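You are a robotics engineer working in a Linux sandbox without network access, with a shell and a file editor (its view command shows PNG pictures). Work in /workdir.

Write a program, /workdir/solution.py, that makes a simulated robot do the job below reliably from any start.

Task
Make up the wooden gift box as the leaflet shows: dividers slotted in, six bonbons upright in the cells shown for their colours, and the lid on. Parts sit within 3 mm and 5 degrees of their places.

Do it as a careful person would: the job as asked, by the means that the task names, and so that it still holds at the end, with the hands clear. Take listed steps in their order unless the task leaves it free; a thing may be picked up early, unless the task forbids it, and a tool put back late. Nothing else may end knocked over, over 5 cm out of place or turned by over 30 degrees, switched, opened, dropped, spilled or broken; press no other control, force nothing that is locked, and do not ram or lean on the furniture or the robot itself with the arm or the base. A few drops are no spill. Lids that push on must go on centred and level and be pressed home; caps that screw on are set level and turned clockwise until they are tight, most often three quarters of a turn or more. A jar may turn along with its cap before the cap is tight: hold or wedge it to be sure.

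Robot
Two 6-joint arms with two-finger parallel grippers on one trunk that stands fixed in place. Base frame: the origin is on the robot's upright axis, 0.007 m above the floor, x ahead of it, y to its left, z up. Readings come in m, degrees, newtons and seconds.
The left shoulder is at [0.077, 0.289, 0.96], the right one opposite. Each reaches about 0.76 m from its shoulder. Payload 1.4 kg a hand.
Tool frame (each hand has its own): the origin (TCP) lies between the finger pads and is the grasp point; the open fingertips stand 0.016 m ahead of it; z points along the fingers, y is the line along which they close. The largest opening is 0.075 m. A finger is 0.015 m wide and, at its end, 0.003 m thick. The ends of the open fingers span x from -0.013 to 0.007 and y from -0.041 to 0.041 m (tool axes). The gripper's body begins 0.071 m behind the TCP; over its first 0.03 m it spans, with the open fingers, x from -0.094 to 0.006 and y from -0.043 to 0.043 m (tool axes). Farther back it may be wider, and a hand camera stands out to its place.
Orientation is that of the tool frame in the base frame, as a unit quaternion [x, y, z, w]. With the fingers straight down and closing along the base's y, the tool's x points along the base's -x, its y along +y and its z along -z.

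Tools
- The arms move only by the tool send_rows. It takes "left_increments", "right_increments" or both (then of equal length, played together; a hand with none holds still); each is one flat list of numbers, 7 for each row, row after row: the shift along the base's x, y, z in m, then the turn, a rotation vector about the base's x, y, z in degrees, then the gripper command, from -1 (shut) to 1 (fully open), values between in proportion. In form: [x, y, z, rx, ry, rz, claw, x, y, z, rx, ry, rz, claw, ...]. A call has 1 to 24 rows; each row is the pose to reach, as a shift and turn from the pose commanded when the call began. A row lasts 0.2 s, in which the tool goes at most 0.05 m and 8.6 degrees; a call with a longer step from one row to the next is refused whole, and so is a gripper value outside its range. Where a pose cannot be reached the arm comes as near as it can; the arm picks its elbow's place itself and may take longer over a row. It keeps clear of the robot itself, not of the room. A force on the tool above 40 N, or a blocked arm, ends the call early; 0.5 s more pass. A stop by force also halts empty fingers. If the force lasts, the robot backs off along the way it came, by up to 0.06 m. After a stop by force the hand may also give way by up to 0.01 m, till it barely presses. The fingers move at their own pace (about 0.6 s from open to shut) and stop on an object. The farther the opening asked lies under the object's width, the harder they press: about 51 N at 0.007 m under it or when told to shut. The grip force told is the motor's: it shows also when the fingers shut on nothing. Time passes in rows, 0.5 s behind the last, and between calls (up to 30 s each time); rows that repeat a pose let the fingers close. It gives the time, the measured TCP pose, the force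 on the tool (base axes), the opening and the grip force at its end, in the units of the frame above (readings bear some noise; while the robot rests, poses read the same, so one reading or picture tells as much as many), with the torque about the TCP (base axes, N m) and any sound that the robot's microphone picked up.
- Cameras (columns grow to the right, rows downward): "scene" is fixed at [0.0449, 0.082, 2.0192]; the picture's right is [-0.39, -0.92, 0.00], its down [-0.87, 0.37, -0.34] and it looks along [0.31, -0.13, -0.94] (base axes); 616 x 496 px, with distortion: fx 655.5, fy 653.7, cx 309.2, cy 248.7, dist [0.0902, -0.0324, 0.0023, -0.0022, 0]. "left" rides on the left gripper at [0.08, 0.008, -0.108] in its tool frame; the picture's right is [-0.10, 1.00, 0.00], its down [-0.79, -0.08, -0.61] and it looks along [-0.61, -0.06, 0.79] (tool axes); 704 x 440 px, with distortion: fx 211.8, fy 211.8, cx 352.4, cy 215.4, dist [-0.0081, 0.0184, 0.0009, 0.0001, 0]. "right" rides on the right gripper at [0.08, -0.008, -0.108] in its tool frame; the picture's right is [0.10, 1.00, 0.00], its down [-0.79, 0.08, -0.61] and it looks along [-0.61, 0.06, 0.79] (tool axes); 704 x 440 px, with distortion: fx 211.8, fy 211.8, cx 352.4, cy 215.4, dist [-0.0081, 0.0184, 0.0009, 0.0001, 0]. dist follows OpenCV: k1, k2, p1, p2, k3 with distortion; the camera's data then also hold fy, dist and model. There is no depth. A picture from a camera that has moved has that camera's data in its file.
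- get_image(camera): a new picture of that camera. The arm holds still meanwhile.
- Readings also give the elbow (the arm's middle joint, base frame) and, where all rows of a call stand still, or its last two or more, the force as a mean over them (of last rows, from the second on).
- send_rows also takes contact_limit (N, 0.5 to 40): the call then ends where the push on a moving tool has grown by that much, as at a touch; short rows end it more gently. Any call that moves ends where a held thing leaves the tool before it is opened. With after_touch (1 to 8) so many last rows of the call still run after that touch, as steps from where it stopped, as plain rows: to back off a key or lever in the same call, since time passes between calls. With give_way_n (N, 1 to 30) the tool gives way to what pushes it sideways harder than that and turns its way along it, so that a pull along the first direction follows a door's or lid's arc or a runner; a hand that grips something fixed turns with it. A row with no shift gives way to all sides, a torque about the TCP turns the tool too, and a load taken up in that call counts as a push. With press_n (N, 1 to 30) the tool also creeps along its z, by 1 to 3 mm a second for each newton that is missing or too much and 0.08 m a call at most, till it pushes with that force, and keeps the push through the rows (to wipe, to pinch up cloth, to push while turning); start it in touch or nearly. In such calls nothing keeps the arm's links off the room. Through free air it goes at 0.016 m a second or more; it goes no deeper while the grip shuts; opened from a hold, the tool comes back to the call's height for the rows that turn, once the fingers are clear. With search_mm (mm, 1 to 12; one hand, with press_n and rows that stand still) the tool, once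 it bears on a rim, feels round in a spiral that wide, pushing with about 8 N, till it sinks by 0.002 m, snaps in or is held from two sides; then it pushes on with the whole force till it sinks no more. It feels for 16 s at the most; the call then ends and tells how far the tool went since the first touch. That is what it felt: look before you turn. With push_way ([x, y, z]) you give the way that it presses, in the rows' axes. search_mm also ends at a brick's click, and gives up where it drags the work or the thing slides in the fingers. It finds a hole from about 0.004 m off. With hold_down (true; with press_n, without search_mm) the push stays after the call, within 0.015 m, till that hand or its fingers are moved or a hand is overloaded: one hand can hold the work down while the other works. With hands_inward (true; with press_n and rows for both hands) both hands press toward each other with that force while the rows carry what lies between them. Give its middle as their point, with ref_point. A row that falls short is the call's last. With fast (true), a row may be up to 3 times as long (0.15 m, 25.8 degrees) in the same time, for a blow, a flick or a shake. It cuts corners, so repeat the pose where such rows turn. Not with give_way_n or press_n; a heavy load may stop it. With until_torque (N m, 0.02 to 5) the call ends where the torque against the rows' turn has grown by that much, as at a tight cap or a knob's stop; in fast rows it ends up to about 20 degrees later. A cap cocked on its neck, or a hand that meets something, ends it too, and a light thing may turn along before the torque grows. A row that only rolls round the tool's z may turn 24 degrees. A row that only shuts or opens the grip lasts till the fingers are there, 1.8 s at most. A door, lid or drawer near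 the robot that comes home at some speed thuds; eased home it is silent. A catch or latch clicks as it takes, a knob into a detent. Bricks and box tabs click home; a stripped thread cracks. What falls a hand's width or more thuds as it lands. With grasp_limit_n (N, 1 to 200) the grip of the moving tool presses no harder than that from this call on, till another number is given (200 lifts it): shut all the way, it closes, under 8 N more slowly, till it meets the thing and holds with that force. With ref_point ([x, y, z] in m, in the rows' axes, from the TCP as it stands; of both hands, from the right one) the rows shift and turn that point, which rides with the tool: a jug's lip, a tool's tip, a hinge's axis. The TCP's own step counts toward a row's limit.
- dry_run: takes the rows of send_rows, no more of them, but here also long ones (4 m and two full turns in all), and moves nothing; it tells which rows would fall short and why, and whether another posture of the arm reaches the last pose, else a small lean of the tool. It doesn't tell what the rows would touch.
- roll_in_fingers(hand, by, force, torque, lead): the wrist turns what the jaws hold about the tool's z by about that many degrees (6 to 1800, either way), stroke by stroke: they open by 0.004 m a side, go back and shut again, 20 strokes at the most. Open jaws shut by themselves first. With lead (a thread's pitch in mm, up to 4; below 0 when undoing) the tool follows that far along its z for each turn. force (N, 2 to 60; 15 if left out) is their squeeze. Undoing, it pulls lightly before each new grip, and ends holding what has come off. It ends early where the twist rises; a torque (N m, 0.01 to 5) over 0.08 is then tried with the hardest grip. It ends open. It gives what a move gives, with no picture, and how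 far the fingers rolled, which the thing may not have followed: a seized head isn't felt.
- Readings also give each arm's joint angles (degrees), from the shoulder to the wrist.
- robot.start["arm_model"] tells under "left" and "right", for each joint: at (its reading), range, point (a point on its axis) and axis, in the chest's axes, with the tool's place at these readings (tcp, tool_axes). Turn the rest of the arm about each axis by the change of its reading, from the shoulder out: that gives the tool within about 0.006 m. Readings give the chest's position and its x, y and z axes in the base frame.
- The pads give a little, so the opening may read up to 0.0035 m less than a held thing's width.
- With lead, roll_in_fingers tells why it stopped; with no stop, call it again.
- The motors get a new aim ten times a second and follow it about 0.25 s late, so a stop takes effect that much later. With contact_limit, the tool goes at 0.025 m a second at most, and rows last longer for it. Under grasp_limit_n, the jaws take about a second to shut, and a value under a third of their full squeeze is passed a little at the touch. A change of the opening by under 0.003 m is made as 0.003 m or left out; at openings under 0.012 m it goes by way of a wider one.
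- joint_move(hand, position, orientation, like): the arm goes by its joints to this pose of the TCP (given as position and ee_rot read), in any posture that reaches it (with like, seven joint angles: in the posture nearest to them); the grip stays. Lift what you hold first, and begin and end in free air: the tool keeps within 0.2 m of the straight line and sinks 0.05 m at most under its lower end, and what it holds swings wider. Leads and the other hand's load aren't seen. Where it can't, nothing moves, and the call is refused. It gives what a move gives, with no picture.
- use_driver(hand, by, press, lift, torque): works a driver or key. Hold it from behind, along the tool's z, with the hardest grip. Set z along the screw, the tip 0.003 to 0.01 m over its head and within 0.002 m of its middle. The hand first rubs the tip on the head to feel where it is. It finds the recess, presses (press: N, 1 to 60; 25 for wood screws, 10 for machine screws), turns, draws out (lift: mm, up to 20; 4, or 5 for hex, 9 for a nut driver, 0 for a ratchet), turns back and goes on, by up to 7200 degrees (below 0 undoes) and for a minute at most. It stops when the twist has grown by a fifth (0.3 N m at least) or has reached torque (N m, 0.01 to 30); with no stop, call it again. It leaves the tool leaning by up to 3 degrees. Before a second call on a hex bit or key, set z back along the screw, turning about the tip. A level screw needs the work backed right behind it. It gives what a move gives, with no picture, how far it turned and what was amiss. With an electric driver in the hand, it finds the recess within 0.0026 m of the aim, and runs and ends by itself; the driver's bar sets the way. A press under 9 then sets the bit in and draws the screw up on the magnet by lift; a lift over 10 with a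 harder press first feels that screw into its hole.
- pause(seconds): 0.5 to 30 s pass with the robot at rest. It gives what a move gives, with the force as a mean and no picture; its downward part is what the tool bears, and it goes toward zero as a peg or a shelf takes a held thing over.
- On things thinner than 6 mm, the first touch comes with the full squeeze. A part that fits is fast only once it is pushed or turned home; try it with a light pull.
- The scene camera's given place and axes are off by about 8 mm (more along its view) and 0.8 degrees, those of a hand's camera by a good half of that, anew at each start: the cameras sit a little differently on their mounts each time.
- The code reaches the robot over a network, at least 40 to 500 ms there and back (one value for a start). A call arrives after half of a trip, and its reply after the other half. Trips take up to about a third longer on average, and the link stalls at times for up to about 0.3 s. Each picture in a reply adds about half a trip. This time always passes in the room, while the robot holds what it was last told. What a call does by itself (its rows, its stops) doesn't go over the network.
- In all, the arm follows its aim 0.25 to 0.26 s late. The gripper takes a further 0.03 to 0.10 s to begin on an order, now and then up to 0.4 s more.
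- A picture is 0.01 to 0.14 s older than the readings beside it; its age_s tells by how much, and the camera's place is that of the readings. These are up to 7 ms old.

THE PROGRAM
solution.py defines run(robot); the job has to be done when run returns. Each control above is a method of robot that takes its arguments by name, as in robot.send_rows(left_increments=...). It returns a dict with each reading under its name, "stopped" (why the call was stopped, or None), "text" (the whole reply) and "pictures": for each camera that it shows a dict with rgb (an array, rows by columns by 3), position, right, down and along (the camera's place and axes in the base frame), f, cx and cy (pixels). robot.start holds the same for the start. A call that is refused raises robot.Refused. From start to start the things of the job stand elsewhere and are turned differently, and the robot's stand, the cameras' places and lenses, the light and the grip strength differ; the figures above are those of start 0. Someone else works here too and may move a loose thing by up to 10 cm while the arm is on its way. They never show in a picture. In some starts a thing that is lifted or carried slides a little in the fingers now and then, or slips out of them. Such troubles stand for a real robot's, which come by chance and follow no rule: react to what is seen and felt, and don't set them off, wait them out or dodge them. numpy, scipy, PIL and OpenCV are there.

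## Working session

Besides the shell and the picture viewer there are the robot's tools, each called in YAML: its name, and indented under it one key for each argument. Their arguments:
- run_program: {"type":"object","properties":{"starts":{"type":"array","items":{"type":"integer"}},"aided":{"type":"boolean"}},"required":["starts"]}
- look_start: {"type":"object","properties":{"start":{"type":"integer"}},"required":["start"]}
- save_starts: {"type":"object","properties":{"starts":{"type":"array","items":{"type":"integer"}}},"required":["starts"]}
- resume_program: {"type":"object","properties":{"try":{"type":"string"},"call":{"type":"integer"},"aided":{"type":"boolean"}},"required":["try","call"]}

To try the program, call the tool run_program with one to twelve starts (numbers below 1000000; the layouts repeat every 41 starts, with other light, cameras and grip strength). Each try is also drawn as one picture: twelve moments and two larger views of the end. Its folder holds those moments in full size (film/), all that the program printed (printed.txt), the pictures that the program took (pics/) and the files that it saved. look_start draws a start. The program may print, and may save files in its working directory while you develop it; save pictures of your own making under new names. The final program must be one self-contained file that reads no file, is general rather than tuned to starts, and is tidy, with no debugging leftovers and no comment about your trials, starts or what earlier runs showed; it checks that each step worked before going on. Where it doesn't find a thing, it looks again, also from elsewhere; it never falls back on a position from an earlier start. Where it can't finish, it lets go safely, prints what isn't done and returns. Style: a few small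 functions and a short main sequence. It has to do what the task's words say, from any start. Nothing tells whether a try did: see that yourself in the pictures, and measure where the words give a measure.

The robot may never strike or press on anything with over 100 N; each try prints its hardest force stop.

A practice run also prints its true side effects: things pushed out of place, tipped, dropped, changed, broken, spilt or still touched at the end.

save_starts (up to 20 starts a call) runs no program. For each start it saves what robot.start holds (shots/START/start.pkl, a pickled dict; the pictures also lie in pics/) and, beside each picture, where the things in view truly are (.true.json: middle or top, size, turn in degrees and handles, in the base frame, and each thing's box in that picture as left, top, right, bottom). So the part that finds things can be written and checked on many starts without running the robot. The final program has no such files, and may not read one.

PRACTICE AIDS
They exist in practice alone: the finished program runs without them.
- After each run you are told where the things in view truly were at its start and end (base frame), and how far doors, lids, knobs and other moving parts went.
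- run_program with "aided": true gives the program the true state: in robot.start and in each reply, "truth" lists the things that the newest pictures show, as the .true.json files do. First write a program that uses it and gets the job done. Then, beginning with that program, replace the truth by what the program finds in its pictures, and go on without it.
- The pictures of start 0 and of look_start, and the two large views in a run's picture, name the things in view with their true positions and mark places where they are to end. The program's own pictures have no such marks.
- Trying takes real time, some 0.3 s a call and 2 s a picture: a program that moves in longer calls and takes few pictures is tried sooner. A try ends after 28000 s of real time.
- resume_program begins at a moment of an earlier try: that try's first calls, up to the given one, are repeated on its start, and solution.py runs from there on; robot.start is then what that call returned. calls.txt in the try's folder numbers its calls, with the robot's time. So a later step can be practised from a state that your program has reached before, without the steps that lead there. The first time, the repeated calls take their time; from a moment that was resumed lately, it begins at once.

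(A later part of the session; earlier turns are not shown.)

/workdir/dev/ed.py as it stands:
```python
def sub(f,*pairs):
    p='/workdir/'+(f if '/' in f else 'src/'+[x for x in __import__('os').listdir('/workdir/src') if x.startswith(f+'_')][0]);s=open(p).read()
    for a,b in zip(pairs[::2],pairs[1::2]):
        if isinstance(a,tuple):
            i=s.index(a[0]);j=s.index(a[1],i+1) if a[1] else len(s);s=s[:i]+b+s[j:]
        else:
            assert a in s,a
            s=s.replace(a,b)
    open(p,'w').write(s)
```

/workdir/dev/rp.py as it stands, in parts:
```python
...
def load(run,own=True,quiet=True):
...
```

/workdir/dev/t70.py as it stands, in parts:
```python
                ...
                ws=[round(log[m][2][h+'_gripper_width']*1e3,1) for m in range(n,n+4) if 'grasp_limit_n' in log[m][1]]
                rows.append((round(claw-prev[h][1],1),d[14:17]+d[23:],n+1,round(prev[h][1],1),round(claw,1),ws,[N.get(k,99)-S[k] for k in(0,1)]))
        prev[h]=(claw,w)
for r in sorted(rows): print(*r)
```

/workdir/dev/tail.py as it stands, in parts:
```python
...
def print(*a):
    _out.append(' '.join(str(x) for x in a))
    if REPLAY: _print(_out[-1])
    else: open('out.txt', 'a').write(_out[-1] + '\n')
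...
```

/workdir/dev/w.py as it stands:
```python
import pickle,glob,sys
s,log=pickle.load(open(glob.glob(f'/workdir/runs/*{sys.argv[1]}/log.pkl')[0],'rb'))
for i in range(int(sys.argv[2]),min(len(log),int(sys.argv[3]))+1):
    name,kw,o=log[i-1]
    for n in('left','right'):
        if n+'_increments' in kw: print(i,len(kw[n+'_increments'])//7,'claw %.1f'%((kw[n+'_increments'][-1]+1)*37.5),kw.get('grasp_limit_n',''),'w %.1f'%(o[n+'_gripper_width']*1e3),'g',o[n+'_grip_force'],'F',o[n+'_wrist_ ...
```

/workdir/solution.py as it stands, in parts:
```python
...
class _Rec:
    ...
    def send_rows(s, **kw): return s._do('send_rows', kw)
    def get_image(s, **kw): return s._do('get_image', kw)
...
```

run_program:
  starts: [205,206,207,208,209,210,211,212,213,229]
  aided: true

```text
start 205: the program ran to its end; ended at 774 s after 356 calls; force stops 0; side effects: none; picture: runs/040_start205/film.png
truly, at the start (base frame, m): wooden gift box middle [0.464, -0.067, 0.759], turned 153.0 degrees; long divider middle [0.394, 0.139, 0.76], turned -24.0 degrees; short divider middle [0.378, 0.102, 0.76], turned -24.0 degrees; short divider middle [0.361, 0.066, 0.76], turned -24.0 degrees; brown bonbon middle [0.396, -0.198, 0.756], turned 80.0 degrees; purple bonbon middle [0.454, -0.208, 0.756], turned 80.0 degrees; green bonbon middle [0.444, -0.265, 0.756], turned 80.0 degrees; orange bonbon middle [0.511, -0.218, 0.756], turned 80.0 degrees; pink bonbon middle [0.501, -0.275, 0.756], turned 80.0 degrees; white bonbon middle [0.558, -0.285, 0.756], turned 80.0 degrees; gift box lid middle [0.656, 0.077, 0.753], turned -96.0 degrees; yellow bonbon middle [0.387, -0.256, 0.756], turned 80.0 degrees; slat rack middle [0.378, 0.102, 0.748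], turned -114.0 degrees; bonbon dish middle [0.477, -0.242, 0.743], turned -100.0 degrees
truly, at the end (base frame, m): wooden gift box middle [0.404, -0.078, 0.759], turned 169.0 degrees; gift box lid middle [0.404, -0.078, 0.787], turned 169.0 degrees; yellow bonbon middle [0.387, -0.256, 0.756], turned 80.0 degrees; bonbon dish middle [0.477, -0.242, 0.743], turned -100.0 degrees; blue bonbon middle [0.568, -0.228, 0.756], turned 80.0 degrees; slat rack middle [0.378, 0.102, 0.748], turned -115.0 degrees
END calls 356 pics 121 t 773.7 cpu 21

start 206: the program ran to its end; ended at 731 s after 338 calls; force stops 0; side effects: none; picture: runs/040_start206/film.png
truly, at the start (base frame, m): wooden gift box middle [0.577, -0.031, 0.758], turned 49.0 degrees; long divider middle [0.397, 0.133, 0.759], turned -5.0 degrees; short divider middle [0.394, 0.093, 0.759], turned -5.0 degrees; short divider middle [0.391, 0.053, 0.759], turned -5.0 degrees; brown bonbon middle [0.399, -0.257, 0.755], turned 92.0 degrees; purple bonbon middle [0.457, -0.255, 0.755], turned 92.0 degrees; green bonbon middle [0.458, -0.313, 0.755], turned 92.0 degrees; orange bonbon middle [0.515, -0.254, 0.755], turned 92.0 degrees; pink bonbon middle [0.516, -0.312, 0.755], turned 92.0 degrees; white bonbon middle [0.574, -0.31, 0.755], turned 92.0 degrees; gift box lid middle [0.607, 0.164, 0.753], turned -2.0 degrees; slat rack middle [0.394, 0.093, 0.747], turned -95.0 degrees; yellow bonbon middle [0.4, -0.315, 0.755], turned 92.0 degrees; bonbon dish middle [0.486, -0.284, 0.742], turned -88.0 degrees
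truly, at the end (base frame, m): wooden gift box middle [0.447, -0.079, 0.758], turned -28.0 degrees; gift box lid middle [0.447, -0.08, 0.786], turned -28.0 degrees; yellow bonbon middle [0.4, -0.315, 0.755], turned 92.0 degrees; bonbon dish middle [0.486, -0.284, 0.742], turned -88.0 degrees; blue bonbon middle [0.572, -0.252, 0.755], turned 92.0 degrees; slat rack middle [0.394, 0.095, 0.747], turned -95.0 degrees
END calls 338 pics 111 t 731.3 cpu 23

start 207: the program ran to its end; ended at 884 s after 341 calls; force stops 0; side effects: none; picture: runs/040_start207/film.png
truly, at the start (base frame, m): wooden gift box middle [0.427, 0.076, 0.769], turned 116.0 degrees; long divider middle [0.404, 0.288, 0.77], turned 36.0 degrees; short divider middle [0.428, 0.256, 0.77], turned 36.0 degrees; short divider middle [0.451, 0.224, 0.77], turned 36.0 degrees; brown bonbon middle [0.381, -0.081, 0.766], turned 93.0 degrees; purple bonbon middle [0.439, -0.079, 0.766], turned 93.0 degrees; green bonbon middle [0.441, -0.137, 0.766], turned 93.0 degrees; orange bonbon middle [0.497, -0.076, 0.766], turned 93.0 degrees; pink bonbon middle [0.499, -0.134, 0.766], turned 93.0 degrees; white bonbon middle [0.557, -0.131, 0.766], turned 93.0 degrees; gift box lid middle [0.575, 0.183, 0.764], turned -82.0 degrees; yellow bonbon middle [0.383, -0.139, 0.766], turned 93.0 degrees; bonbon dish middle [0.469, -0.106, 0.753], turned -87.0 degrees; blue bonbon middle [0.555, -0.073, 0.766], turned 93.0 degrees; slat rack middle [0.428, 0.256, 0.758], turned -54.0 degrees
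truly, at the end (base frame, m): wooden gift box middle [0.414, 0.077, 0.769], turned 116.0 degrees; gift box lid middle [0.415, 0.076, 0.797], turned -64.0 degrees; slat rack middle [0.427, 0.256, 0.758], turned -54.0 degrees; yellow bonbon middle [0.383, -0.139, 0.766], turned 93.0 degrees; bonbon dish middle [0.469, -0.106, 0.753], turned -87.0 degrees; price rail middle [0.65, 0.643, 0.775], turned 5.0 degrees
END calls 341 pics 110 t 884.2 cpu 18

start 208: the program ran to its end; ended at 371 s after 169 calls; force stops 0; side effects: none; picture: runs/040_start208/film.png
truly, at the start (base frame, m): wooden gift box middle [0.642, 0.003, 0.751], turned -56.0 degrees; long divider middle [0.464, 0.208, 0.752], turned -11.0 degrees; short divider middle [0.456, 0.169, 0.752], turned -11.0 degrees; short divider middle [0.448, 0.13, 0.752], turned -11.0 degrees; brown bonbon middle [0.438, -0.152, 0.748], turned 70.0 degrees; purple bonbon middle [0.493, -0.172, 0.748], turned 70.0 degrees; green bonbon middle [0.473, -0.226, 0.748], turned 70.0 degrees; orange bonbon middle [0.547, -0.191, 0.748], turned 70.0 degrees; pink bonbon middle [0.528, -0.246, 0.748], turned 70.0 degrees; white bonbon middle [0.582, -0.266, 0.748], turned 70.0 degrees; gift box lid middle [0.686, 0.236, 0.745], turned -90.0 degrees; yellow bonbon middle [0.419, -0.207, 0.748], turned 70.0 degrees; slat rack middle [0.456, 0.169, 0.74], turned -101.0 degrees; bonbon dish middle [0.51, -0.209, 0.735], turned -110.0 degrees
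truly, at the end (base frame, m): wooden gift box middle [0.464, -0.003, 0.751], turned -103.0 degrees; long divider middle [0.464, -0.003, 0.745], turned -103.0 degrees; short divider middle [0.459, -0.024, 0.745], turned -13.0 degrees; short divider middle [0.469, 0.019, 0.745], turned -13.0 degrees; brown bonbon middle [0.438, -0.152, 0.748], turned 70.0 degrees; purple bonbon middle [0.493, -0.172, 0.748], turned 70.0 degrees; green bonbon middle [0.448, 0.049, 0.749], turned 153.0 degrees; orange bonbon middle [0.547, -0.191, 0.748], turned 70.0 degrees; pink bonbon middle [0.528, -0.246, 0.748], turned 70.0 degrees; white bonbon middle [0.582, -0.266, 0.748], turned 70.0 degrees; gift box lid middle [0.686, 0.236, 0.745], turned -90.0 degrees; yellow bonbon middle [0.419, -0.207, 0.748], turned 70.0 degrees; bonbon dish middle [0.51, -0.209, 0.735], turned -110.0 degrees; slat rack middle [0.456, 0.171, 0.74], turned -101.0 degrees; blue bonbon middle [0.602, -0.211, 0.748], turned 70.0 degrees
 bonbon, brown bonbon, pink bonbon, orange bonbon, white bonbon, purple bonbon, lid
END calls 169 pics 59 t 371.2 cpu 16

start 209: the program ran to its end; ended at 824 s after 358 calls; force stops 0; side effects: none; picture: runs/040_start209/film.png
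truly, at the start (base frame, m): wooden gift box middle [0.562, -0.027, 0.75], turned 174.0 degrees; long divider middle [0.451, 0.264, 0.751], turned 6.0 degrees; short divider middle [0.455, 0.224, 0.751], turned 6.0 degrees; short divider middle [0.459, 0.184, 0.751], turned 6.0 degrees; brown bonbon middle [0.35, -0.123, 0.747], turned 86.0 degrees; purple bonbon middle [0.407, -0.127, 0.747], turned 86.0 degrees; green bonbon middle [0.403, -0.185, 0.747], turned 86.0 degrees; orange bonbon middle [0.465, -0.131, 0.747], turned 86.0 degrees; pink bonbon middle [0.461, -0.189, 0.747], turned 86.0 degrees; white bonbon middle [0.519, -0.193, 0.747], turned 86.0 degrees; gift box lid middle [0.61, 0.178, 0.744], turned -120.0 degrees; yellow bonbon middle [0.345, -0.181, 0.747], turned 86.0 degrees; bonbon dish middle [0.434, -0.158, 0.734], turned -94.0 degrees; blue bonbon middle [0.523, -0.136, 0.747], turned 86.0 degrees; slat rack middle [0.455, 0.224, 0.739], turned -84.0 degrees
truly, at the end (base frame, m): wooden gift box middle [0.419, 0.015, 0.75], turned -89.0 degrees; gift box lid middle [0.419, 0.016, 0.778], turned -89.0 degrees; yellow bonbon middle [0.345, -0.181, 0.747], turned 86.0 degrees; slat rack middle [0.455, 0.224, 0.739], turned -85.0 degrees; bonbon dish middle [0.434, -0.158, 0.734], turned -94.0 degrees; blue bonbon middle [0.523, -0.136, 0.747], turned 86.0 degrees
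END calls 358 pics 107 t 824.0 cpu 20

start 210: the program ran to its end; ended at 1019 s after 435 calls; force stops 1, the hardest at 40 N; side effects: none; picture: runs/040_start210/film.png
truly, at the start (base frame, m): wooden gift box middle [0.311, 0.053, 0.752], turned -44.0 degrees; long divider middle [0.338, 0.277, 0.753], turned -18.0 degrees; short divider middle [0.326, 0.239, 0.753], turned -18.0 degrees; short divider middle [0.313, 0.201, 0.753], turned -18.0 degrees; brown bonbon middle [0.31, -0.164, 0.748], turned 97.0 degrees; purple bonbon middle [0.368, -0.157, 0.748], turned 97.0 degrees; green bonbon middle [0.375, -0.214, 0.748], turned 97.0 degrees; orange bonbon middle [0.425, -0.149, 0.748], turned 97.0 degrees; pink bonbon middle [0.432, -0.207, 0.748], turned 97.0 degrees; white bonbon middle [0.49, -0.199, 0.748], turned 97.0 degrees; gift box lid middle [0.493, 0.142, 0.746], turned 110.0 degrees; slat rack middle [0.326, 0.239, 0.741], turned -108.0 degrees; yellow bonbon middle [0.317, -0.221, 0.748], turned 97.0 degrees; bonbon dish middle [0.4, -0.182, 0.736], turned -83.0 degrees; blue bonbon middle [0.483, -0.142, 0.748], turned 97.0 degrees; gift box leaflet middle [0.73, 0.018, 0.864], turned -93.0 degrees
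truly, at the end (base frame, m): wooden gift box middle [0.293, 0.051, 0.752], turned -46.0 degrees; gift box lid middle [0.293, 0.05, 0.779], turned 134.0 degrees; slat rack middle [0.326, 0.24, 0.741], turned -108.0 degrees; yellow bonbon middle [0.317, -0.221, 0.748], turned 97.0 degrees; bonbon dish middle [0.4, -0.182, 0.736], turned -83.0 degrees; price rail middle [0.569, 0.586, 0.758], turned 2.0 degrees; cross brace middle [0.568, 0.632, 0.763], turned 2.0 degrees; blue bonbon middle [0.483, -0.142, 0.748], turned 97.0 degrees; header sign middle [0.566, 0.678, 0.777], turned 2.0 degrees; board rack middle [0.566, 0.678, 0.744], turned -88.0 degrees
the readings are from after the stop); the commanded pose is now the measured one
END calls 435 pics 138 t 1018.5 cpu 24

start 211: the program ran to its end; ended at 892 s after 410 calls; force stops 0; side effects: none; picture: runs/040_start211/film.png
truly, at the start (base frame, m): wooden gift box middle [0.384, 0.113, 0.76], turned 172.0 degrees; long divider middle [0.278, 0.37, 0.761], turned -11.0 degrees; short divider middle [0.271, 0.33, 0.761], turned -11.0 degrees; short divider middle [0.263, 0.291, 0.761], turned -11.0 degrees; brown bonbon middle [0.314, -0.033, 0.757], turned 94.0 degrees; purple bonbon middle [0.372, -0.03, 0.757], turned 94.0 degrees; green bonbon middle [0.375, -0.088, 0.757], turned 94.0 degrees; orange bonbon middle [0.43, -0.026, 0.757], turned 94.0 degrees; pink bonbon middle [0.433, -0.084, 0.757], turned 94.0 degrees; white bonbon middle [0.491, -0.081, 0.757], turned 94.0 degrees; gift box lid middle [0.5, 0.367, 0.754], turned 80.0 degrees; slat rack middle [0.271, 0.33, 0.749], turned -101.0 degrees; yellow bonbon middle [0.317, -0.091, 0.757], turned 94.0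 degrees; blue bonbon middle [0.488, -0.023, 0.757], turned 94.0 degrees; bonbon dish middle [0.402, -0.057, 0.744], turned -86.0 degrees
truly, at the end (base frame, m): wooden gift box middle [0.378, 0.125, 0.76], turned 172.0 degrees; gift box lid middle [0.378, 0.124, 0.788], turned -8.0 degrees; slat rack middle [0.271, 0.33, 0.749], turned -101.0 degrees; yellow bonbon middle [0.317, -0.091, 0.757], turned 94.0 degrees; bonbon dish middle [0.402, -0.057, 0.744], turned -86.0 degrees; price rail middle [0.584, 0.695, 0.766], turned 2.0 degrees
into line with the box
Trying again: the hand does not come into line with the box
END calls 410 pics 129 t 891.9 cpu 21

start 212: the program ran to its end; ended at 866 s after 349 calls; force stops 0; side effects: none; picture: runs/040_start212/film.png
truly, at the start (base frame, m): wooden gift box middle [0.538, 0.07, 0.769], turned -147.0 degrees; long divider middle [0.348, 0.242, 0.77], turned 28.0 degrees; short divider middle [0.367, 0.206, 0.77], turned 28.0 degrees; short divider middle [0.386, 0.171, 0.77], turned 28.0 degrees; brown bonbon middle [0.328, -0.072, 0.765], turned 83.0 degrees; purple bonbon middle [0.386, -0.079, 0.765], turned 83.0 degrees; green bonbon middle [0.379, -0.136, 0.765], turned 83.0 degrees; orange bonbon middle [0.444, -0.086, 0.765], turned 83.0 degrees; pink bonbon middle [0.436, -0.144, 0.765], turned 83.0 degrees; white bonbon middle [0.494, -0.151, 0.765], turned 83.0 degrees; gift box lid middle [0.575, 0.323, 0.763], turned 81.0 degrees; yellow bonbon middle [0.321, -0.129, 0.765], turned 83.0 degrees; bonbon dish middle [0.411, -0.111, 0.753], turned -97.0 degrees; slat rack middle [0.367, 0.206, 0.758], turned -62.0 degrees; blue bonbon middle [0.501, -0.094, 0.765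], turned 83.0 degrees
truly, at the end (base frame, m): wooden gift box middle [0.417, 0.055, 0.769], turned 166.0 degrees; gift box lid middle [0.417, 0.055, 0.796], turned -15.0 degrees; slat rack middle [0.368, 0.205, 0.758], turned -62.0 degrees; yellow bonbon middle [0.321, -0.129, 0.765], turned 83.0 degrees; bonbon dish middle [0.411, -0.111, 0.753], turned -97.0 degrees; blue bonbon middle [0.501, -0.094, 0.765], turned 83.0 degrees
END calls 349 pics 109 t 865.7 cpu 22

start 213: the program ran to its end; ended at 818 s after 358 calls; force stops 0; side effects: none; picture: runs/040_start213/film.png
truly, at the start (base frame, m): wooden gift box middle [0.486, 0.084, 0.756], turned 103.0 degrees; long divider middle [0.417, 0.318, 0.757], turned 9.0 degrees; short divider middle [0.424, 0.279, 0.757], turned 9.0 degrees; short divider middle [0.43, 0.239, 0.757], turned 9.0 degrees; brown bonbon middle [0.474, -0.076, 0.753], turned 80.0 degrees; purple bonbon middle [0.532, -0.087, 0.753], turned 80.0 degrees; green bonbon middle [0.521, -0.144, 0.753], turned 80.0 degrees; orange bonbon middle [0.589, -0.097, 0.753], turned 80.0 degrees; pink bonbon middle [0.578, -0.154, 0.753], turned 80.0 degrees; white bonbon middle [0.635, -0.165, 0.753], turned 80.0 degrees; gift box lid middle [0.562, 0.304, 0.751], turned -93.0 degrees; slat rack middle [0.424, 0.279, 0.745], turned -81.0 degrees; yellow bonbon middle [0.464, -0.133, 0.753], turned 80.0 degrees
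truly, at the end (base frame, m): wooden gift box middle [0.396, 0.098, 0.756], turned 90.0 degrees; gift box lid middle [0.397, 0.098, 0.784], turned 90.0 degrees; slat rack middle [0.424, 0.279, 0.745], turned -81.0 degrees; yellow bonbon middle [0.464, -0.133, 0.753], turned 80.0 degrees; bonbon dish middle [0.555, -0.12, 0.74], turned -100.0 degrees
END calls 358 pics 110 t 818.0 cpu 19

start 229: the program ran to its end; ended at 397 s after 186 calls; force stops 0; side effects: none; picture: runs/040_start229/film.png
truly, at the start (base frame, m): wooden gift box middle [0.501, 0.01, 0.755], turned 69.0 degrees; long divider middle [0.471, 0.229, 0.756], turned -15.0 degrees; short divider middle [0.46, 0.19, 0.756], turned -15.0 degrees; short divider middle [0.45, 0.152, 0.756], turned -15.0 degrees; brown bonbon middle [0.413, -0.168, 0.751], turned 94.0 degrees; purple bonbon middle [0.471, -0.164, 0.751], turned 94.0 degrees; green bonbon middle [0.475, -0.221, 0.751], turned 94.0 degrees; orange bonbon middle [0.529, -0.16, 0.751], turned 94.0 degrees; pink bonbon middle [0.533, -0.217, 0.751], turned 94.0 degrees; white bonbon middle [0.59, -0.213, 0.751], turned 94.0 degrees; gift box lid middle [0.649, 0.111, 0.749], turned 83.0 degrees; yellow bonbon middle [0.417, -0.225, 0.751], turned 94.0 degrees; slat rack middle [0.46, 0.19, 0.744], turned -105.0 degrees; bonbon dish middle [0.502, -0.191, 0.739], turned -86.0 degrees
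truly, at the end (base frame, m): wooden gift box middle [0.433, -0.005, 0.755], turned 91.0 degrees; long divider middle [0.434, -0.005, 0.749], turned -89.0 degrees; short divider middle [0.434, -0.027, 0.749], turned 12.0 degrees; short divider middle [0.433, 0.017, 0.749], turned 0.0 degrees; brown bonbon middle [0.408, -0.016, 0.753], turned -86.0 degrees; purple bonbon middle [0.471, -0.164, 0.751], turned 94.0 degrees; green bonbon middle [0.41, 0.045, 0.752], turned -177.0 degrees; orange bonbon middle [0.529, -0.16, 0.751], turned 94.0 degrees; pink bonbon middle [0.533, -0.217, 0.751], turned 94.0 degrees; white bonbon middle [0.59, -0.213, 0.751], turned 94.0 degrees; gift box lid middle [0.649, 0.111, 0.749], turned 83.0 degrees; yellow bonbon middle [0.417, -0.225, 0.751], turned 94.0 degrees; slat rack middle [0.46, 0.19, 0.744], turned -105.0 degrees; bonbon dish middle [0.502, -0.19, 0.739], turned -86.0 degrees; blue bonbon middle [0.587, -0.156, 0.751], turned 94.0 degrees
n place: brown bonbon, pink bonbon, orange bonbon, white bonbon, purple bonbon, lid
END calls 186 pics 64 t 396.5 cpu 15
```

```bash
cd /workdir && dev/r 040; dev/y 040; L=1.9 python3 dev/t71.py 040 | tail -n +7
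```

```text
040_start205 CARRY box [469 -69 152] [410 -80 -14]; gr155 1.8/2.2; ...wh271 1.4/2.0; .gr313 1.8/2.2; ...wh322 1.4/2.0; .li353 0.4/0.0
040_start206 CARRY box [571 -48 46] [450 -80 149]; ............li335 0.5/1.0
040_start207 ...or223 1.1/2.5; .....or311 1.2/2.5; ..li339 0.2/1.4
040_start208 CARRY box [626 -7 121] [450 -20 75]; !right hand was stopped: stopped in row 21 #143; Stopping, as the green bonbon is nowhere to be seen. Not in 
040_start209 CARRY box [562 -29 -6] [430 10 -90]; .....pu293 2.0/2.1; .....pu331 2.0/2.1; li356 0.3/1.0
040_start210 !left hand was stopped: stopped in row 22 (#43; ......sh294 3.3/0.8 TILT3; ......pu350 5.4/5.1; ......wh405 1.8/2.4; .li433 0.5/1.0
040_start211 .br159 2.9/2.9; ...!hand does not come into line with box#274; !hand does not come into line with box#285; wh305 2.2/2.1; ...sh365 0.0/1.0 TILT5; ......li408 0.3/1.0
040_start212 CARRY box [537 65 32] [420 40 -14]; .....pu270 2.3/1.7; .......li347 0.5/0.0
040_start213 CARRY box [491 82 102] [410 90 89]; ............li355 0.2/1.0
040_start229 CARRY box [500 9 69] [440 -10 89]; .!right hand was stopped: stopped in row 14 #162; Stopping, as the brown bonbon is nowhere to be seen. Not in 
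040_start205 0.0 1.0 2.2 1.2 0.6 1.7 1.6 1.3 | #268 short+ 0.0>2.0
040_start206 0.0 0.0 0.3 0.5 0.7 1.5 0.9 0.3 |
040_start207 0.0 0.0 1.1 0.2 0.8 1.3 0.9 1.1 | #218 orange 1.1>2.5
040_start208 0.0 0.0 5.5 |
040_start209 0.0 0.0 0.2 1.5 1.3 0.4 1.7 2.0 |
040_start210 -1.0 -3.0 0.7 1.0 0.6 0.6 2.4 0.3 | #185 short+ 0.0>6.0 #185 short- 1.0>-8.0 #305 white 0.2>1.4 #327 purple 1.2>5.2
040_start211 -2.0 1.0 1.4 1.2 0.4 0.9 1.2 0.9 | #156 short- 0.0>8.0 #156 short+ 0.0>-10.0
040_start212 0.0 0.0 0.5 1.0 1.7 1.4 1.9 0.5 |
040_start213 0.0 0.0 0.7 0.6 0.7 2.2 0.5 1.5 |
040_start229 11.0 -1.0 6.0 | #165 short- 0.0>11.0 #165 green 0.2>6.0
roll-8 18 bel [0.17 0.04 2.65] T-bel [ 0.21  0.34 -0.71] [0.63 0.54] rel [ 0.08 -0.69] [0.52 0.94] end [ 0.45 -0.32]
roll0 17 bel [ 0.03 -0.03  2.68] T-bel [ 0.63  0.09 -0.94] [0.9  0.35] rel [-0.06 -0.09] [0.49 0.72] end [ 0.59 -0.02]
roll8 18 bel [-0.12  0.13  2.52] T-bel [ 0.23 -0.03 -0.63] [0.62 0.49] rel [-0.03  0.16] [0.49 0.46] end [0.09 0.26]
[11 18 12  9  2  1  0]
040209 293 pur 15 -8 bel [-0.   0.3  1.9] T [ 0.  -0.2  0.5] end [1.  1.8] 2.0
040211 159 bro 15 0 bel [-0.3  0.2  3.3] T [2.7 0.5 0.5] end [ 2.9 -0.5] 2.9
040211 305 whi 20 0 bel [ 0.2 -0.2  2.5] T [0.7 0.2 1.5] end [ 1.  -1.8] 2.2
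040212 270 pur 15 -8 bel [ 0.2 -0.5  3. ] T [ 1.6 -0.6  0.5] end [ 1.6 -0.6] 2.3
```

```bash
cd /workdir && grep -h TEXT runs/040_start{208,229,210}/out.txt | cut -c1-330; dev/s 040_start208 134 150; python3 dev/w.py 040_start208 138 148; dev/s 040_start229 152 168;  python3 dev/w.py 040_start229 157 166
```

```text
   #143 TEXT ["right joints allow a turn about the tool's z of: [160.0, -80.0]", 'stopped in row 21 (right hand): the held thing left the tool; the commanded pose is now the measured one']
   #144 TEXT ["right joints allow a turn about the tool's z of: [160.0, -80.0]", 'stopped in row 1 (right hand): the held thing left the tool; the commanded pose is now the measured one']
   #162 TEXT ["right joints allow a turn about the tool's z of: [70.0, -170.0]", 'stopped in row 14 (right hand): the held thing left the tool; the commanded pose is now the measured one']
   #43 TEXT ["left joints allow a turn about the tool's z of: [120.0, -120.0]", 'stops so far: 1, the hardest at 40 N', 'stopped in row 22 (left hand): the force on the tool passed its limit at 40 N (the readings are from after the stop); the commanded pose is now the measured one']
   #53 TEXT ["left joints allow a turn about the tool's z of: [110.0, -140.0]", 'stops so far: 1, the hardest at 40 N', "stopped in row 9 (left hand): the force on the tool changed by as much as was asked; the commanded pose now lies on the row's line, as far along as the tool got"]
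   #428 TEXT ["left joints allow a turn about the tool's z of: [120.0, -120.0]", 'stops so far: 1, the hardest at 40 N', "stopped in row 10 (left hand): the force on the tool changed by as much as was asked; the commanded pose now lies on the row's line, as far along as the tool got"]
 #134 green bonbon [-0.0 0.3 1.9 -0.1 -0.1 -0.3] q 1.00 F [1 1 1] z 3.5
 #136 green bonbon [-0.2 0.1 -0.1 -0.2 0.1 -0.4] q 0.93 F [-1 -1 1] z 3.7
 #142 [-1.0 15.0 50.7 -0.8 0.5 -0.1] T[-0.8 15.3 50.5] 1 q 0.99 0.87 slid [0.4 -0.2 -0.1] F0 w27.8
Trying again: the right hand was stopped: stopped in row 21 (right hand): the held thing left the tool; the commanded pose is
 BACK #143
Stopping, as the green bonbon is nowhere to be seen.0 Not in place: green bonbon, brown bonbon, pink bonbon, orange bonbon, w
END calls 169 pics 59 t 371.2 cpu 16
138 3 claw 0.0 1 w 27.8 g 3.5 F [-0.1, -0.4, 0.9] z 769.6
139 7 claw 0.0  w 27.8 g 3.6 F [-0.5, 0.4, -0.8] z 782.8
140 13 claw 0.0  w 27.8 g 3.4 F [-3.4, -1.7, 0.0] z 817.0
141 13 claw 0.0  w 27.8 g 3.4 F [-2.5, -2.1, -0.2] z 824.5
143 21 claw 0.0  w 0.0 g 0.0 F [-0.3, 0.6, 0.0] z 796.2
144 10 claw 0.0  w 0.0 g 0.1 F [-0.9, -0.5, 0.0] z 796.1
145 3 claw 0.0 1 w 0.0 g 0.0 F [-2.0, -2.3, 1.0] z 796.1
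146 15 claw 0.0  w 0.0 g 0.1 F [2.4, 1.7, -0.2] z 875.6
147 15 claw 0.0  w 0.0 g 0.0 F [2.3, 1.0, -0.9] z 937.8
 #155 brown bonbon [-0.8 -1.5 20.9 -0.3 -0.1 -0.2] q 0.85 F [0 1 0] z 5.9
 #158 brown bonbon [0.2 -0.8 0.8 -0.4 0.1 -0.4] q 0.86 F [-1 0 1] z 6.0
Trying again: the right hand was stopped: stopped in row 14 (right hand): the held thing left the tool; the commanded pose is
 BACK #162
Stopping, as the brown bonbon is nowhere to be seen.0 Not in place: brown bonbon, pink bonbon, orange bonbon, white bonbon, p
END calls 186 pics 64 t 396.5 cpu 15
157 15 claw 44.4  w 44.8 g 0.1 F [-0.9, -0.2, 1.4] z 766.4
159 3 claw 31.0 200 w 30.8 g 0.0 F [1.1, -0.4, 0.6] z 766.7
160 3 claw 0.0 1 w 27.7 g 4.4 F [0.5, -0.7, 2.3] z 766.4
161 7 claw 0.0  w 27.7 g 4.5 F [1.3, 0.1, -1.6] z 779.3
162 15 claw 0.0  w 12.0 g 0.1 F [-0.7, -1.3, -0.6] z 818.3
163 3 claw 0.0 1 w 0.1 g 0.1 F [-0.3, -0.5, 0.7] z 818.4
164 15 claw 0.0  w 0.1 g 0.0 F [-0.3, 0.4, -0.4] z 932.9
166 19 claw 0.0  w 0.1 g 0.1 F [0.4, -0.8, 0.9] z 933.5
```

```bash
cd /workdir && grep -l "left the tool" runs/*/out.txt | while read f; do echo $f $(grep -B40 -m1 "left the tool" $f | grep PICK | tail -1 | cut -c1-40) $(grep -m1 "left the tool" $f | cut -c1-8); done; ls -d runs/*/out.txt | wc -l; grep -c "not in the hand" runs/*/out.txt | grep -v ':0'; cat dev/t67.py
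```

```text
runs/020_start44/out.txt PICK #273 purple bonbon right at [ 483. #284
runs/020_start54/out.txt PICK #235 purple bonbon right at [ 440. #249
runs/020_start77/out.txt PICK #215 orange bonbon right at [ 623. #232
runs/021_start77/out.txt #41 T
runs/022_start57/out.txt #31 T
runs/022_start62/out.txt #29 T
runs/023_start57/out.txt #81 T
runs/023_start62/out.txt #89 T
runs/024_start44/out.txt #138
runs/024_start62/out.txt #172
runs/029_start104/out.txt PICK #163 pink bonbon right at [ 526.9 #179
runs/030_start104/out.txt #37 T
runs/030_start62/out.txt #32 T
runs/030_start77/out.txt #38 T
runs/040_start208/out.txt PICK #126 green bonbon right at [ 453.8 #143
runs/040_start229/out.txt PICK #151 brown bonbon right at [ 415. #162
113
runs/020_start77/out.txt:1
import sys,pickle,numpy as np
s,log=pickle.load(open(f'/workdir/runs/{sys.argv[1]}/log.pkl','rb'))
for n in sys.argv[2:]:
    print(n,[(t['name'][:5],(np.array(t['centre'])*1e3).round().astype(int).tolist(),t['yaw'],t['tilt']) for t in log[int(n)-1][2]['truth'] if 'divider' in t['name'] or 'wooden' in t['name']][:3])
```

```bash
cd /workdir && cat > dev/t72.py <<'E'
import sys,glob,pickle,numpy as np,re
for d in sorted(glob.glob('/workdir/runs/*/out.txt')):
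    t=open(d).read()
    if 'left the tool' not in t: continue
    try: s,log=pickle.load(open(d[:-7]+'log.pkl','rb'))
    except Exception: print(d,'nolog');continue
    n=int(re.search(r'#(\d+) TEXT[^\n]*left the tool',t)[1]);kw=log[n-1][1]
    h=[k for k in kw if k.endswith('increments')][0][:-11]
    prev=[r for nm,k,r in log[:n-1] if nm=='send_rows'][-1]
    g=[r for nm,k,r in log[:n-1] if 'grasp_limit_n' in k][-1]
    r=log[n-1][2]
    print(d[14:-8],n,h,'w %.1f g %.1f'%(prev[h+'_gripper_width']*1e3,prev[h+'_grip_force']),'since grip %.0f s'%(r['t']-g['t']),'moved',((np.array(r[h+'_position'])-g[h+'_position'])*1e3).round(),re.findall('heard.*',r['text']))
E
python3 dev/t72.py
```

```text
020_start44 284 right w 27.5 g 3.1 since grip 7 s moved [  6. 220.  59.] []
020_start54 249 right w 27.2 g 5.5 since grip 4 s moved [ 0.  7. 43.] []
020_start77 232 right w 27.1 g 7.1 since grip 3 s moved [-0. -0. 11.] []
021_start77 41 right w 44.1 g 0.0 since grip 9 s moved [-3. -1. -2.] []
022_start57 31 right w 43.9 g 0.0 since grip 2 s moved [ 0. -0. -2.] []
022_start62 29 right w 44.0 g 0.1 since grip 2 s moved [ 1. -1. -1.] []
023_start57 81 right w 33.0 g 0.1 since grip 1 s moved [ 0. -0.  0.] []
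023_start62 89 left w 32.9 g 0.0 since grip 1 s moved [0. 0. 0.] []
024_start44 138 right w 31.7 g 0.1 since grip 2 s moved [ 0. -0.  0.] []
024_start62 172 left w 44.0 g 0.0 since grip 3 s moved [ 0. -0. -1.] []
029_start104 179 right w 28.9 g 1.4 since grip 8 s moved [-63. 120.  50.] []
030_start104 37 right w 30.6 g 0.0 since grip 1 s moved [0. 0. 0.] []
030_start62 32 left w 31.1 g 0.1 since grip 2 s moved [ 1. -0.  0.] []
030_start77 38 right w 30.7 g 0.1 since grip 1 s moved [0. 0. 0.] []
040_start208 143 right w 27.8 g 3.4 since grip 16 s moved [ -5. 285.  27.] []
040_start229 162 right w 27.7 g 4.5 since grip 5 s moved [  0. 165.  52.] []
```

```bash
cd /workdir && python3 - <<'E'
import numpy as np
for b,a,p in (((464,-3),-103,(448,49)),((433,-5),91,(408,-16)),((433,-5),91,(410,45))):
    a=np.radians(a);print(np.array([[np.cos(a),np.sin(a)],[-np.sin(a),np.cos(a)]])@(np.array(p)-b))
E
ls runs/040_start229/pics | tail -22 | tr '\n' ' '; ls runs/040_start229/film; ls dev
```

```text
[-47.0680265  -27.28737586]
[-10.56201449  25.18816885]
[50.39379011 22.12387667]
191_right.json 191_right.png 199_right.json 199_right.png 201_right.json 201_right.png 203_right.json 203_right.png 205_right.json 205_right.png 208_right.json 208_right.png 211_left.json 211_left.png 213_left.json 213_left.png 215_left.json 215_left.png 218_left.json 218_left.png 220_left.json 220_left.png 00_0s.png
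01_24s.png
02_61s.png
03_80s.png
04_101s.png
05_125s.png
06_154s.png
07_196s.png
08_234s.png
09_276s.png
10_345s.png
11_397s.png
b
e1.py
e2.py
e3.py
e4.py
e5.py
e6.py
ed.py
mk.sh
o
r
rp.py
s
t1.py
t10.py
t11.py
t12.py
t13.py
t14.py
t15.py
t16.py
t17.py
t18.py
t19.py
t2.py
t20.py
t21.py
t22.py
t23.py
t24.py
t25.py
t26.py
t27.py
t28.py
t29.py
t3.py
t30.py
t31.py
t32.py
t33.py
t34.py
t35.py
t36.py
t37.py
t38.py
t39.py
t4.py
t40.py
t41.py
t42.py
t43.py
t44.py
t45.py
t46.py
t47.py
t48.py
t49.py
t5.py
t50.py
t51.py
t52.py
t53.py
t54.py
t55.py
t56.py
t57.py
t58.py
t59.py
t6.py
t60.py
t61.py
t62.py
t63.py
t64.py
t65.py
t66.py
t67.py
t68.py
t69.py
t7.py
t70.py
t71.py
t72.py
t8.py
t9.py
tail.py
u.py
v0.py
w.py
x1.py
x2.py
x3.py
x4.py
x5.py
x_clear.py
xlib.py
y
```

```bash
cd /workdir && python3 - <<'E'
import cv2,numpy as np
ims=[cv2.imread(f'runs/040_start229/pics/{n}_right.png') for n in (201,203)]
cv2.imwrite('tmp/a.png',np.hstack([cv2.resize(i[60:300,220:500],None,fx=2,fy=2,interpolation=cv2.INTER_CUBIC) for i in ims]))
E
cat dev/e6.py | head -50
```

```text
from ed import sub
sub('d', 'GENTLY = 1      # newtons of grip on a bonbon\n', 'GENTLY = 1      # newtons of grip on a bonbon\nSNUG = 31       # the opening that just clears a bonbon\n',
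 ('    def close_on', '    def is_gripping'), '''    def close_on(self, thing):
        self.grip(0, GENTLY if thing.round else 200)

''')
sub('g', 'hand.spread = hold.width + (16 if not boxed else 2.5 if thing.round else 8)', 'hand.spread = SNUG if boxed and thing.round else hold.width + (8 if boxed else 16)',
 '''    hand.close_on(thing)
    if not hand.is_gripping():
        hand.grip(hand.opening + 3)''', '''    if thing.round:     # from close by, the fingers meet it softly
        hand.grip(SNUG)
    hand.close_on(thing)
    if not hand.is_gripping():
        hand.grip(hand.spread, GENTLY)''',
 '''    release(hand, hand.hold.width + 2.5)
    if not comes_free''', '''    release(hand, SNUG)
    if not comes_free''')
```

View /workdir/tmp/a.png

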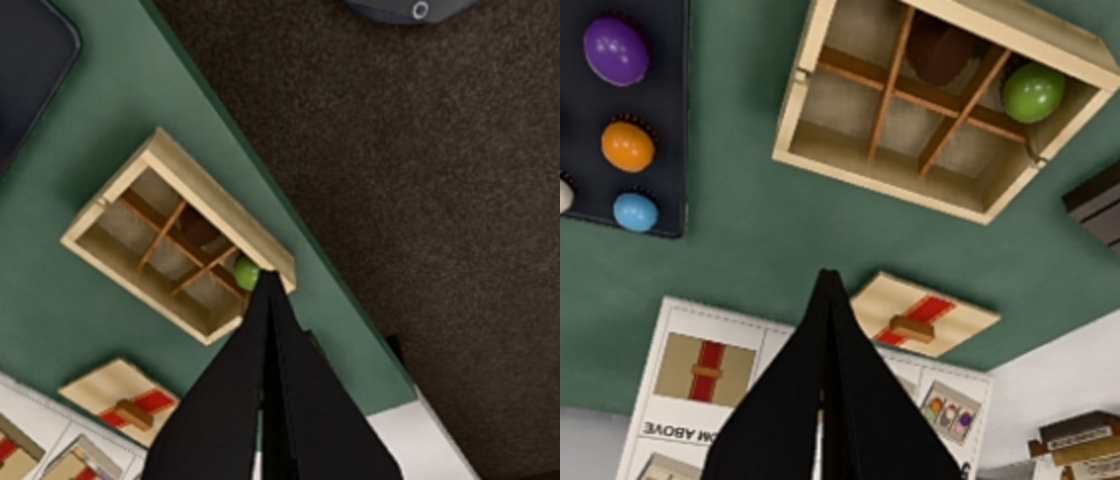

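```bash
cd /workdir && python3 dev/t70.py 040; python3 dev/w.py 040_start211 150 156; dev/s 040_start211 134 156; python3 dev/w.py 040_start210 179 185;
```

```text
2.8 040205 174 27.8 30.6 [30.7, 30.7] [0.0, 0.0]
2.8 040205 265 27.8 30.6 [31.0, 31.0] [2.0, 0.0]
2.8 040206 175 27.6 30.4 [30.6, 30.6] [0.0, 0.0]
2.8 040206 249 27.6 30.4 [30.6, 30.6] [0.0, 0.0]
2.8 040207 153 28.1 30.9 [31.2, 31.2] [0.0, 0.0]
2.8 040207 251 28.1 30.9 [31.2, 31.2] [0.0, 0.0]
2.8 040209 169 28.5 31.3 [31.4, 31.4] [0.0, 0.0]
2.8 040209 264 28.2 31.0 [31.0, 31.0] [0.0, 0.0]
2.8 040210 182 26.7 29.5 [29.7, 29.7] [6.0, -9.0]
2.8 040210 256 27.8 30.6 [30.7, 30.7] [-1.0, 5.0]
2.8 040211 153 27.6 30.4 [30.6, 30.6] [-10.0, 8.0]
2.8 040211 179 27.6 30.4 [30.6, 30.6, 28.0] [0.0, 0.0]
2.8 040211 189 28.0 30.8 [31.2, 31.2] [0.0, 0.0]
2.8 040211 297 28.4 31.2 [31.2, 31.2] [3.0, -8.0]
2.8 040211 325 28.4 31.2 [31.6, 31.6] [4.0, 0.0]
2.8 040212 162 28.4 31.2 [31.2, 31.2] [0.0, 0.0]
2.8 040212 238 27.7 30.5 [30.8, 30.8] [0.0, 0.0]
2.8 040213 169 27.8 30.6 [30.8, 30.8] [0.0, 0.0]
2.8 040213 256 28.4 31.2 [31.3, 31.3] [0.0, 0.0]
151 10 claw 0.0  w 27.6 g 4.8 F [-1.7, 0.1, 6.0] z 770.9
153 3 claw 30.4 1 w 30.6 g 0.1 F [-0.2, 0.7, 2.4] z 769.4
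154 3 claw 30.4 200 w 30.6 g 0.0 F [0.4, 0.5, 0.9] z 769.4
155 10 claw 30.4  w 30.6 g 0.1 F [0.3, 0.1, -0.7] z 809.1
 #144 [-1.5 -0.8 46.9 -0.2 0.0 0.4] T[1.9 -0.6 43.5] 0 q 0.99 0.61 slid [-2.1 1.6 0.1] F0 w27.6
 #146 [-0.5 -0.2 23.0 -0.2 -0.0 0.3] T[2.9 -0.5 18.5] 0 q 0.98 0.81 slid [-2.1 2.7 0.1] F1 w27.6
 #148 [-0.3 0.3 4.3 -0.0 -0.0 0.4] T[3.7 0.6 0.5] 1 q 0.96 0.95 slid [-2.1 2.7 0.1] F4 w27.6
 #150 [-0.3 0.2 4.1 -0.2 0.0 0.4] T[3.7 0.6 0.5] 0 q 0.97 0.96 slid [-2.1 2.7 0.1] F6 w27.6
 #152 [-0.3 0.2 3.3 -0.1 0.0 0.3] T[2.7 0.5 0.5] 0 q 0.96 0.86 slid [-2.1 2.7 0.1] F6 w27.6
180 10 claw 0.0  w 26.7 g 5.0 F [0.4, 1.0, -1.0] z 765.1
182 3 claw 29.5 1 w 29.7 g 0.1 F [0.4, 0.4, -0.1] z 765.0
183 3 claw 29.5 200 w 29.7 g 0.1 F [-0.4, -0.5, 0.4] z 765.0
184 10 claw 29.5  w 29.7 g 0.0 F [0.8, 0.5, -1.2] z 808.9
```

```bash
cd /workdir && sed -i "s/prev\[h\]=(claw,w)/prev[h]=(claw,w,r[h+'_grip_force'],r['t'])/; s/rows.append((round(claw-prev\[h\]\[1\],1),/rows.append((prev[h][2],round(r['t']-log[n-1][2]['t'],1),/" dev/t70.py; python3 dev/t70.py 036 040 | tail -17;  python3 dev/t70.py 036 040 | head -20 | cut -d' ' -f1,2 | tr '\n' ';'
```

```text
Traceback (most recent call last):
  File "/workdir/dev/t70.py", line 30, in <module>
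    rows.append((prev[h][2],round(r['t']-log[n-1][2]['t'],1),d[14:17]+d[23:],n+1,round(prev[h][1],1),round(claw,1),ws,[N.get(k,99)-S[k] for k in(0,1)]))
                                         ~~~~~~~~~~~^^^^^
KeyError: 't'
Traceback (most recent call last):
  File "/workdir/dev/t70.py", line 30, in <module>
    rows.append((prev[h][2],round(r['t']-log[n-1][2]['t'],1),d[14:17]+d[23:],n+1,round(prev[h][1],1),round(claw,1),ws,[N.get(k,99)-S[k] for k in(0,1)]))
                                         ~~~~~~~~~~~^^^^^
KeyError: 't'
```

```bash
cd /workdir && sed -i "s/log\[n-1\]\[2\]\['t'\]/prev[h][3]/" dev/t70.py; python3 dev/t70.py 036 040 | tail -17;  python3 dev/t70.py 036 040 | head -20 | cut -d' ' -f1,2 | tr '\n' ';'
```

```text
2.9 1.7 036174 285 27.9 30.6 [30.9, 30.9] [0.0, 0.0]
2.9 1.7 040211 297 28.4 31.2 [31.2, 31.2] [3.0, -8.0]
2.9 2.1 036187 251 27.8 30.6 [31.0, 31.0] [0.0, 0.0]
3.0 1.5 040205 174 27.8 30.6 [30.7, 30.7] [0.0, 0.0]
3.0 2.2 040207 153 28.1 30.9 [31.2, 31.2] [0.0, 0.0]
3.5 1.4 036203 250 27.7 30.6 [30.8, 30.8] [0.0, 0.0]
3.5 2.0 040212 238 27.7 30.5 [30.8, 30.8] [0.0, 0.0]
3.9 1.4 036202 300 27.8 30.6 [30.7, 30.7] [0.0, 0.0]
4.2 1.3 036203 162 27.5 30.6 [30.6, 30.6] [0.0, 0.0]
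4.4 1.5 040206 175 27.6 30.4 [30.6, 30.6] [0.0, 0.0]
4.4 1.5 040206 249 27.6 30.4 [30.6, 30.6] [0.0, 0.0]
4.6 1.3 040211 179 27.6 30.4 [30.6, 30.6, 28.0] [0.0, 0.0]
4.6 1.4 036199 260 27.4 30.6 [30.4, 30.4] [0.0, 0.0]
4.8 1.6 040211 153 27.6 30.4 [30.6, 30.6] [-10.0, 8.0]
4.9 1.6 040210 256 27.8 30.6 [30.7, 30.7] [-1.0, 5.0]
5.0 1.6 040210 182 26.7 29.5 [29.7, 29.7] [6.0, -9.0]
5.4 1.6 036174 274 27.1 31.0 [31.3, 27.9] [-8.0, 9.0]
1.4 1.6;1.4 2.0;1.5 1.4;1.5 2.4;1.7 1.5;1.9 1.7;2.1 1.5;2.1 2.0;2.3 1.6;2.3 2.3;2.5 2.1;2.6 1.5;2.6 2.0;2.6 2.4;2.7 1.6;2.7 2.0;2.8 1.6;2.8 1.6;2.8 1.8;2.8 2.1;
```

```bash
cd /workdir && cat > dev/x6.py <<'E'
def run(robot):
    def g(o,f):
        r=robot.send_rows(left_increments=[0,0,0,0,0,0,min(o/37.5-1,1)]*3,grasp_limit_n=f)
        T=robot.get_image(camera='scene').get('truth',[])+robot.get_image(camera='left').get('truth',[])
        print(o,f,r['left_gripper_width'],r['left_grip_force'],sorted({t['yaw'] for t in T if 'short' in t['name']}))
E
cp dev/x6.py solution.py; echo "    g(0,1);g(0,1);g(28.4,1);g(29,1);g(31,1)" >> solution.py
```

```text
(no output)
```

resume_program:
  try: "036_start174"
  call: 271
  aided: true

```text
start 174: the program ran to its end; ended at 612 s after 15 calls; force stops 0; side effects: none; picture: runs/041_start174/film.png
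truly, at the start (base frame, m): wooden gift box middle [0.455, 0.096, 0.77], turned -180.0 degrees; long divider middle [0.475, 0.307, 0.771], turned 2.0 degrees; short divider middle [0.476, 0.267, 0.771], turned 2.0 degrees; short divider middle [0.478, 0.227, 0.771], turned 2.0 degrees; brown bonbon middle [0.382, -0.107, 0.766], turned 82.0 degrees; purple bonbon middle [0.439, -0.115, 0.766], turned 82.0 degrees; green bonbon middle [0.431, -0.173, 0.766], turned 82.0 degrees; orange bonbon middle [0.496, -0.123, 0.766], turned 82.0 degrees; pink bonbon middle [0.489, -0.181, 0.766], turned 82.0 degrees; white bonbon middle [0.546, -0.189, 0.766], turned 82.0 degrees; gift box lid middle [0.605, 0.228, 0.764], turned -97.0 degrees; yellow bonbon middle [0.374, -0.165, 0.766], turned 82.0 degrees; slat rack middle [0.476, 0.267, 0.759], turned -88.0 degrees; bonbon dish middle [0.464, -0.148, 0.754], turned -98.0 degrees
truly, at the end (base frame, m): wooden gift box middle [0.449, 0.107, 0.77], turned -180.0 degrees; long divider middle [0.449, 0.107, 0.764], turned 1.0 degrees; short divider middle [0.427, 0.107, 0.764], turned -100.0 degrees; short divider middle [0.471, 0.107, 0.764], turned -79.0 degrees; brown bonbon middle [0.449, 0.129, 0.767], turned 33.0 degrees; purple bonbon middle [0.439, -0.115, 0.766], turned 82.0 degrees; green bonbon middle [0.495, 0.131, 0.767], turned 158.0 degrees; orange bonbon middle [0.493, 0.084, 0.767], turned 98.0 degrees; pink bonbon middle [0.404, 0.131, 0.767], turned 78.0 degrees; white bonbon middle [0.449, 0.086, 0.767], turned 172.0 degrees; gift box lid middle [0.605, 0.228, 0.764], turned -97.0 degrees; slat rack middle [0.476, 0.268, 0.759], turned -87.0 degrees; bonbon dish middle [0.464, -0.148, 0.754],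 turned -98.0 degrees; blue bonbon middle [0.554, -0.131, 0.766], turned 82.0 degrees; yellow bonbon middle [0.374, -0.165, 0.766], turned 82.0 degrees; gift box leaflet middle [0.764, 0.079, 0.882], turned -99.0 degrees
0 1 0.0271 5.0 [-92.0, -88.0]
0 1 0.0273 5.3 [-92.0, -88.0]
28.4 1 0.0283 1.4 [-100.0, -79.0]
29 1 0.0283 1.6 [-100.0, -79.0]
31 1 0.0313 0.0 [-100.0, -79.0]
```

```bash
cd /workdir && cat > dev/t73.py <<'E'
import sys,glob,pickle,numpy as np
P=[];D=[]
for d in sorted(sum([glob.glob(f'/workdir/runs/{a}*') for a in sys.argv[1:]],[])):
    s,log=pickle.load(open(d+'/log.pkl','rb'));prev={};mine=[]
    for name,kw,r in log:
        if name!='send_rows': continue
        h=[k for k in kw if k.endswith('increments')][0][:-11];claw=(kw[h+'_increments'][-1]+1)*37.5
        w,g=r[h+'_gripper_width']*1e3,r[h+'_grip_force']
        if kw.get('grasp_limit_n')==1 and 25<w<33:
            if claw==0 and prev[h][0]>0: P.append((prev[h][1],w,g));mine.append(g);last=(w,g)
            elif claw>0 and prev[h][0]==0 and not prev[h][3]: D.append((*last,prev[h][2]))
        prev[h]=(claw,w,g,'grasp_limit_n' in kw)
    print(d[23:],*mine)
P=np.array(P);D=np.array(D)
for a in np.arange(1,5,.5):
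    s=(D[:,1]>=a)&(D[:,1]<a+.5);print(a,s.sum(),D[s,2].min(initial=9),D[s,2].max(initial=0),end=' | ')
print()
for a in np.arange(30,32,.3):
    s=(P[:,0]>=a)&(P[:,0]<a+.3);print('%.1f'%a,s.sum(),np.percentile(P[s,2],[10,50,90]).round(1) if s.any() else '')
E
python3 dev/t73.py 036 040
```

```text
174 3.6 4.6 2.2 1.7 1.9 3.2 5.4 2.4 2.6 2.3 1.8
181 4.3 5.6 3.6 4.4 2.5 4.7 2.5 3.6
183 2.2 1.8 1.9 4.3 2.8 5.4 2.8 3.9
187 2.4 1.6 3.9 3.9 4.2 2.8 3.4
199 3.6 1.5 1.6 3.1 4.1 4.3 2.9 2.1
202 4.5 2.3 3.1 5.0 5.0 5.0 2.6 4.9 4.5 4.1 4.9 5.2 3.1
203 3.6 4.2 4.6 3.1 4.6 2.3 3.3 3.0
204 3.6 5.0 2.3 2.7 2.9 0.9 5.2 5.0 3.2 5.0 2.2 2.8 1.1 5.7 4.4 2.8 1.4 5.6 1.8
205 1.6 2.7 3.6 4.3 2.5 3.0
206 3.2 3.7 2.6 2.9 4.2 4.8 4.6 2.4
207 3.2 5.4 4.8 2.7 3.8 4.1 5.3 3.2 1.1
208 3.5
209 2.2 2.6 20.8 3.5 4.0 4.9 4.8 5.4 3.2 2.1
210 4.3 5.0 4.7 5.1 5.5 4.4 5.6 2.9 4.3 4.4 4.1
211 4.3 5.0 5.7 5.3 5.1 4.6 2.1 4.8 3.8 3.4 2.0 1.7 4.6 2.6
212 3.0 1.7 2.7 1.3 3.5 2.0 2.6
213 2.6 2.3 4.5 4.9 4.6 3.5 2.4 3.6
229 3.8 4.4
1.0 4 0.7 2.1 | 1.5 12 1.2 2.7 | 2.0 18 1.7 2.9 | 2.5 23 1.7 3.6 | 3.0 16 2.3 3.7 | 3.5 18 2.9 4.4 | 4.0 19 3.4 5.1 | 4.5 3 4.0 4.6 | 
30.0 1 [5.3 5.3 5.3]
30.3 29 [2.6 4.5 5.6]
30.6 46 [2.2 4.4 5.1]
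30.9 62 [1.7 3.  4.3]
31.2 14 [2.1 2.8 4.2]
31.5 0 
31.8 3 [1.8 5.4 5.6]
```

```bash
cd /workdir && python3 dev/w.py 040_start209 176 200 | grep -B3 -A4 "g 20.8"
```

```text
181 15 claw 44.4  w 44.5 g 0.0 F [-1.5, -0.2, 1.3] z 760.1
183 11 claw 44.4  w 44.5 g 0.1 F [-0.7, -0.4, 0.2] z 760.2
185 3 claw 31.0 200 w 30.4 g 0.1 F [-0.7, 0.5, -0.2] z 760.4
186 3 claw 0.0 1 w 25.9 g 20.8 F [0.9, 0.5, 0.4] z 760.3
187 3 claw 28.7 1 w 29.4 g 0.1 F [-0.7, -0.3, 0.8] z 760.2
188 3 claw 28.7 200 w 29.4 g 0.0 F [0.3, -0.9, 0.3] z 760.2
189 3 claw 0.0 1 w 26.9 g 3.5 F [-0.4, 0.3, -0.1] z 760.2
190 7 claw 0.0  w 26.9 g 3.8 F [0.6, -0.2, -1.8] z 773.0
```

```bash
cd /workdir && cat > solution.py <<'E'
def run(robot):
    def g(o,f=200,z=0):
        r=robot.send_rows(left_increments=[0,0,z,0,0,0,min(o/37.5-1,1)]*3,grasp_limit_n=f)
        print('%.1f/%.1f'%(r['left_gripper_width']*1e3,r['left_grip_force']),end=' ')
    for o in (28,)*8+(27.7,)*4:
        g(31.2);g(o);g(o);print(end='| ')
    g(31.2);g(28)
    for z in (.01,.01,.01,-.01,-.01,-.01):g(28,z=z)
    g(31.2)
E
```

```text
(no output)
```

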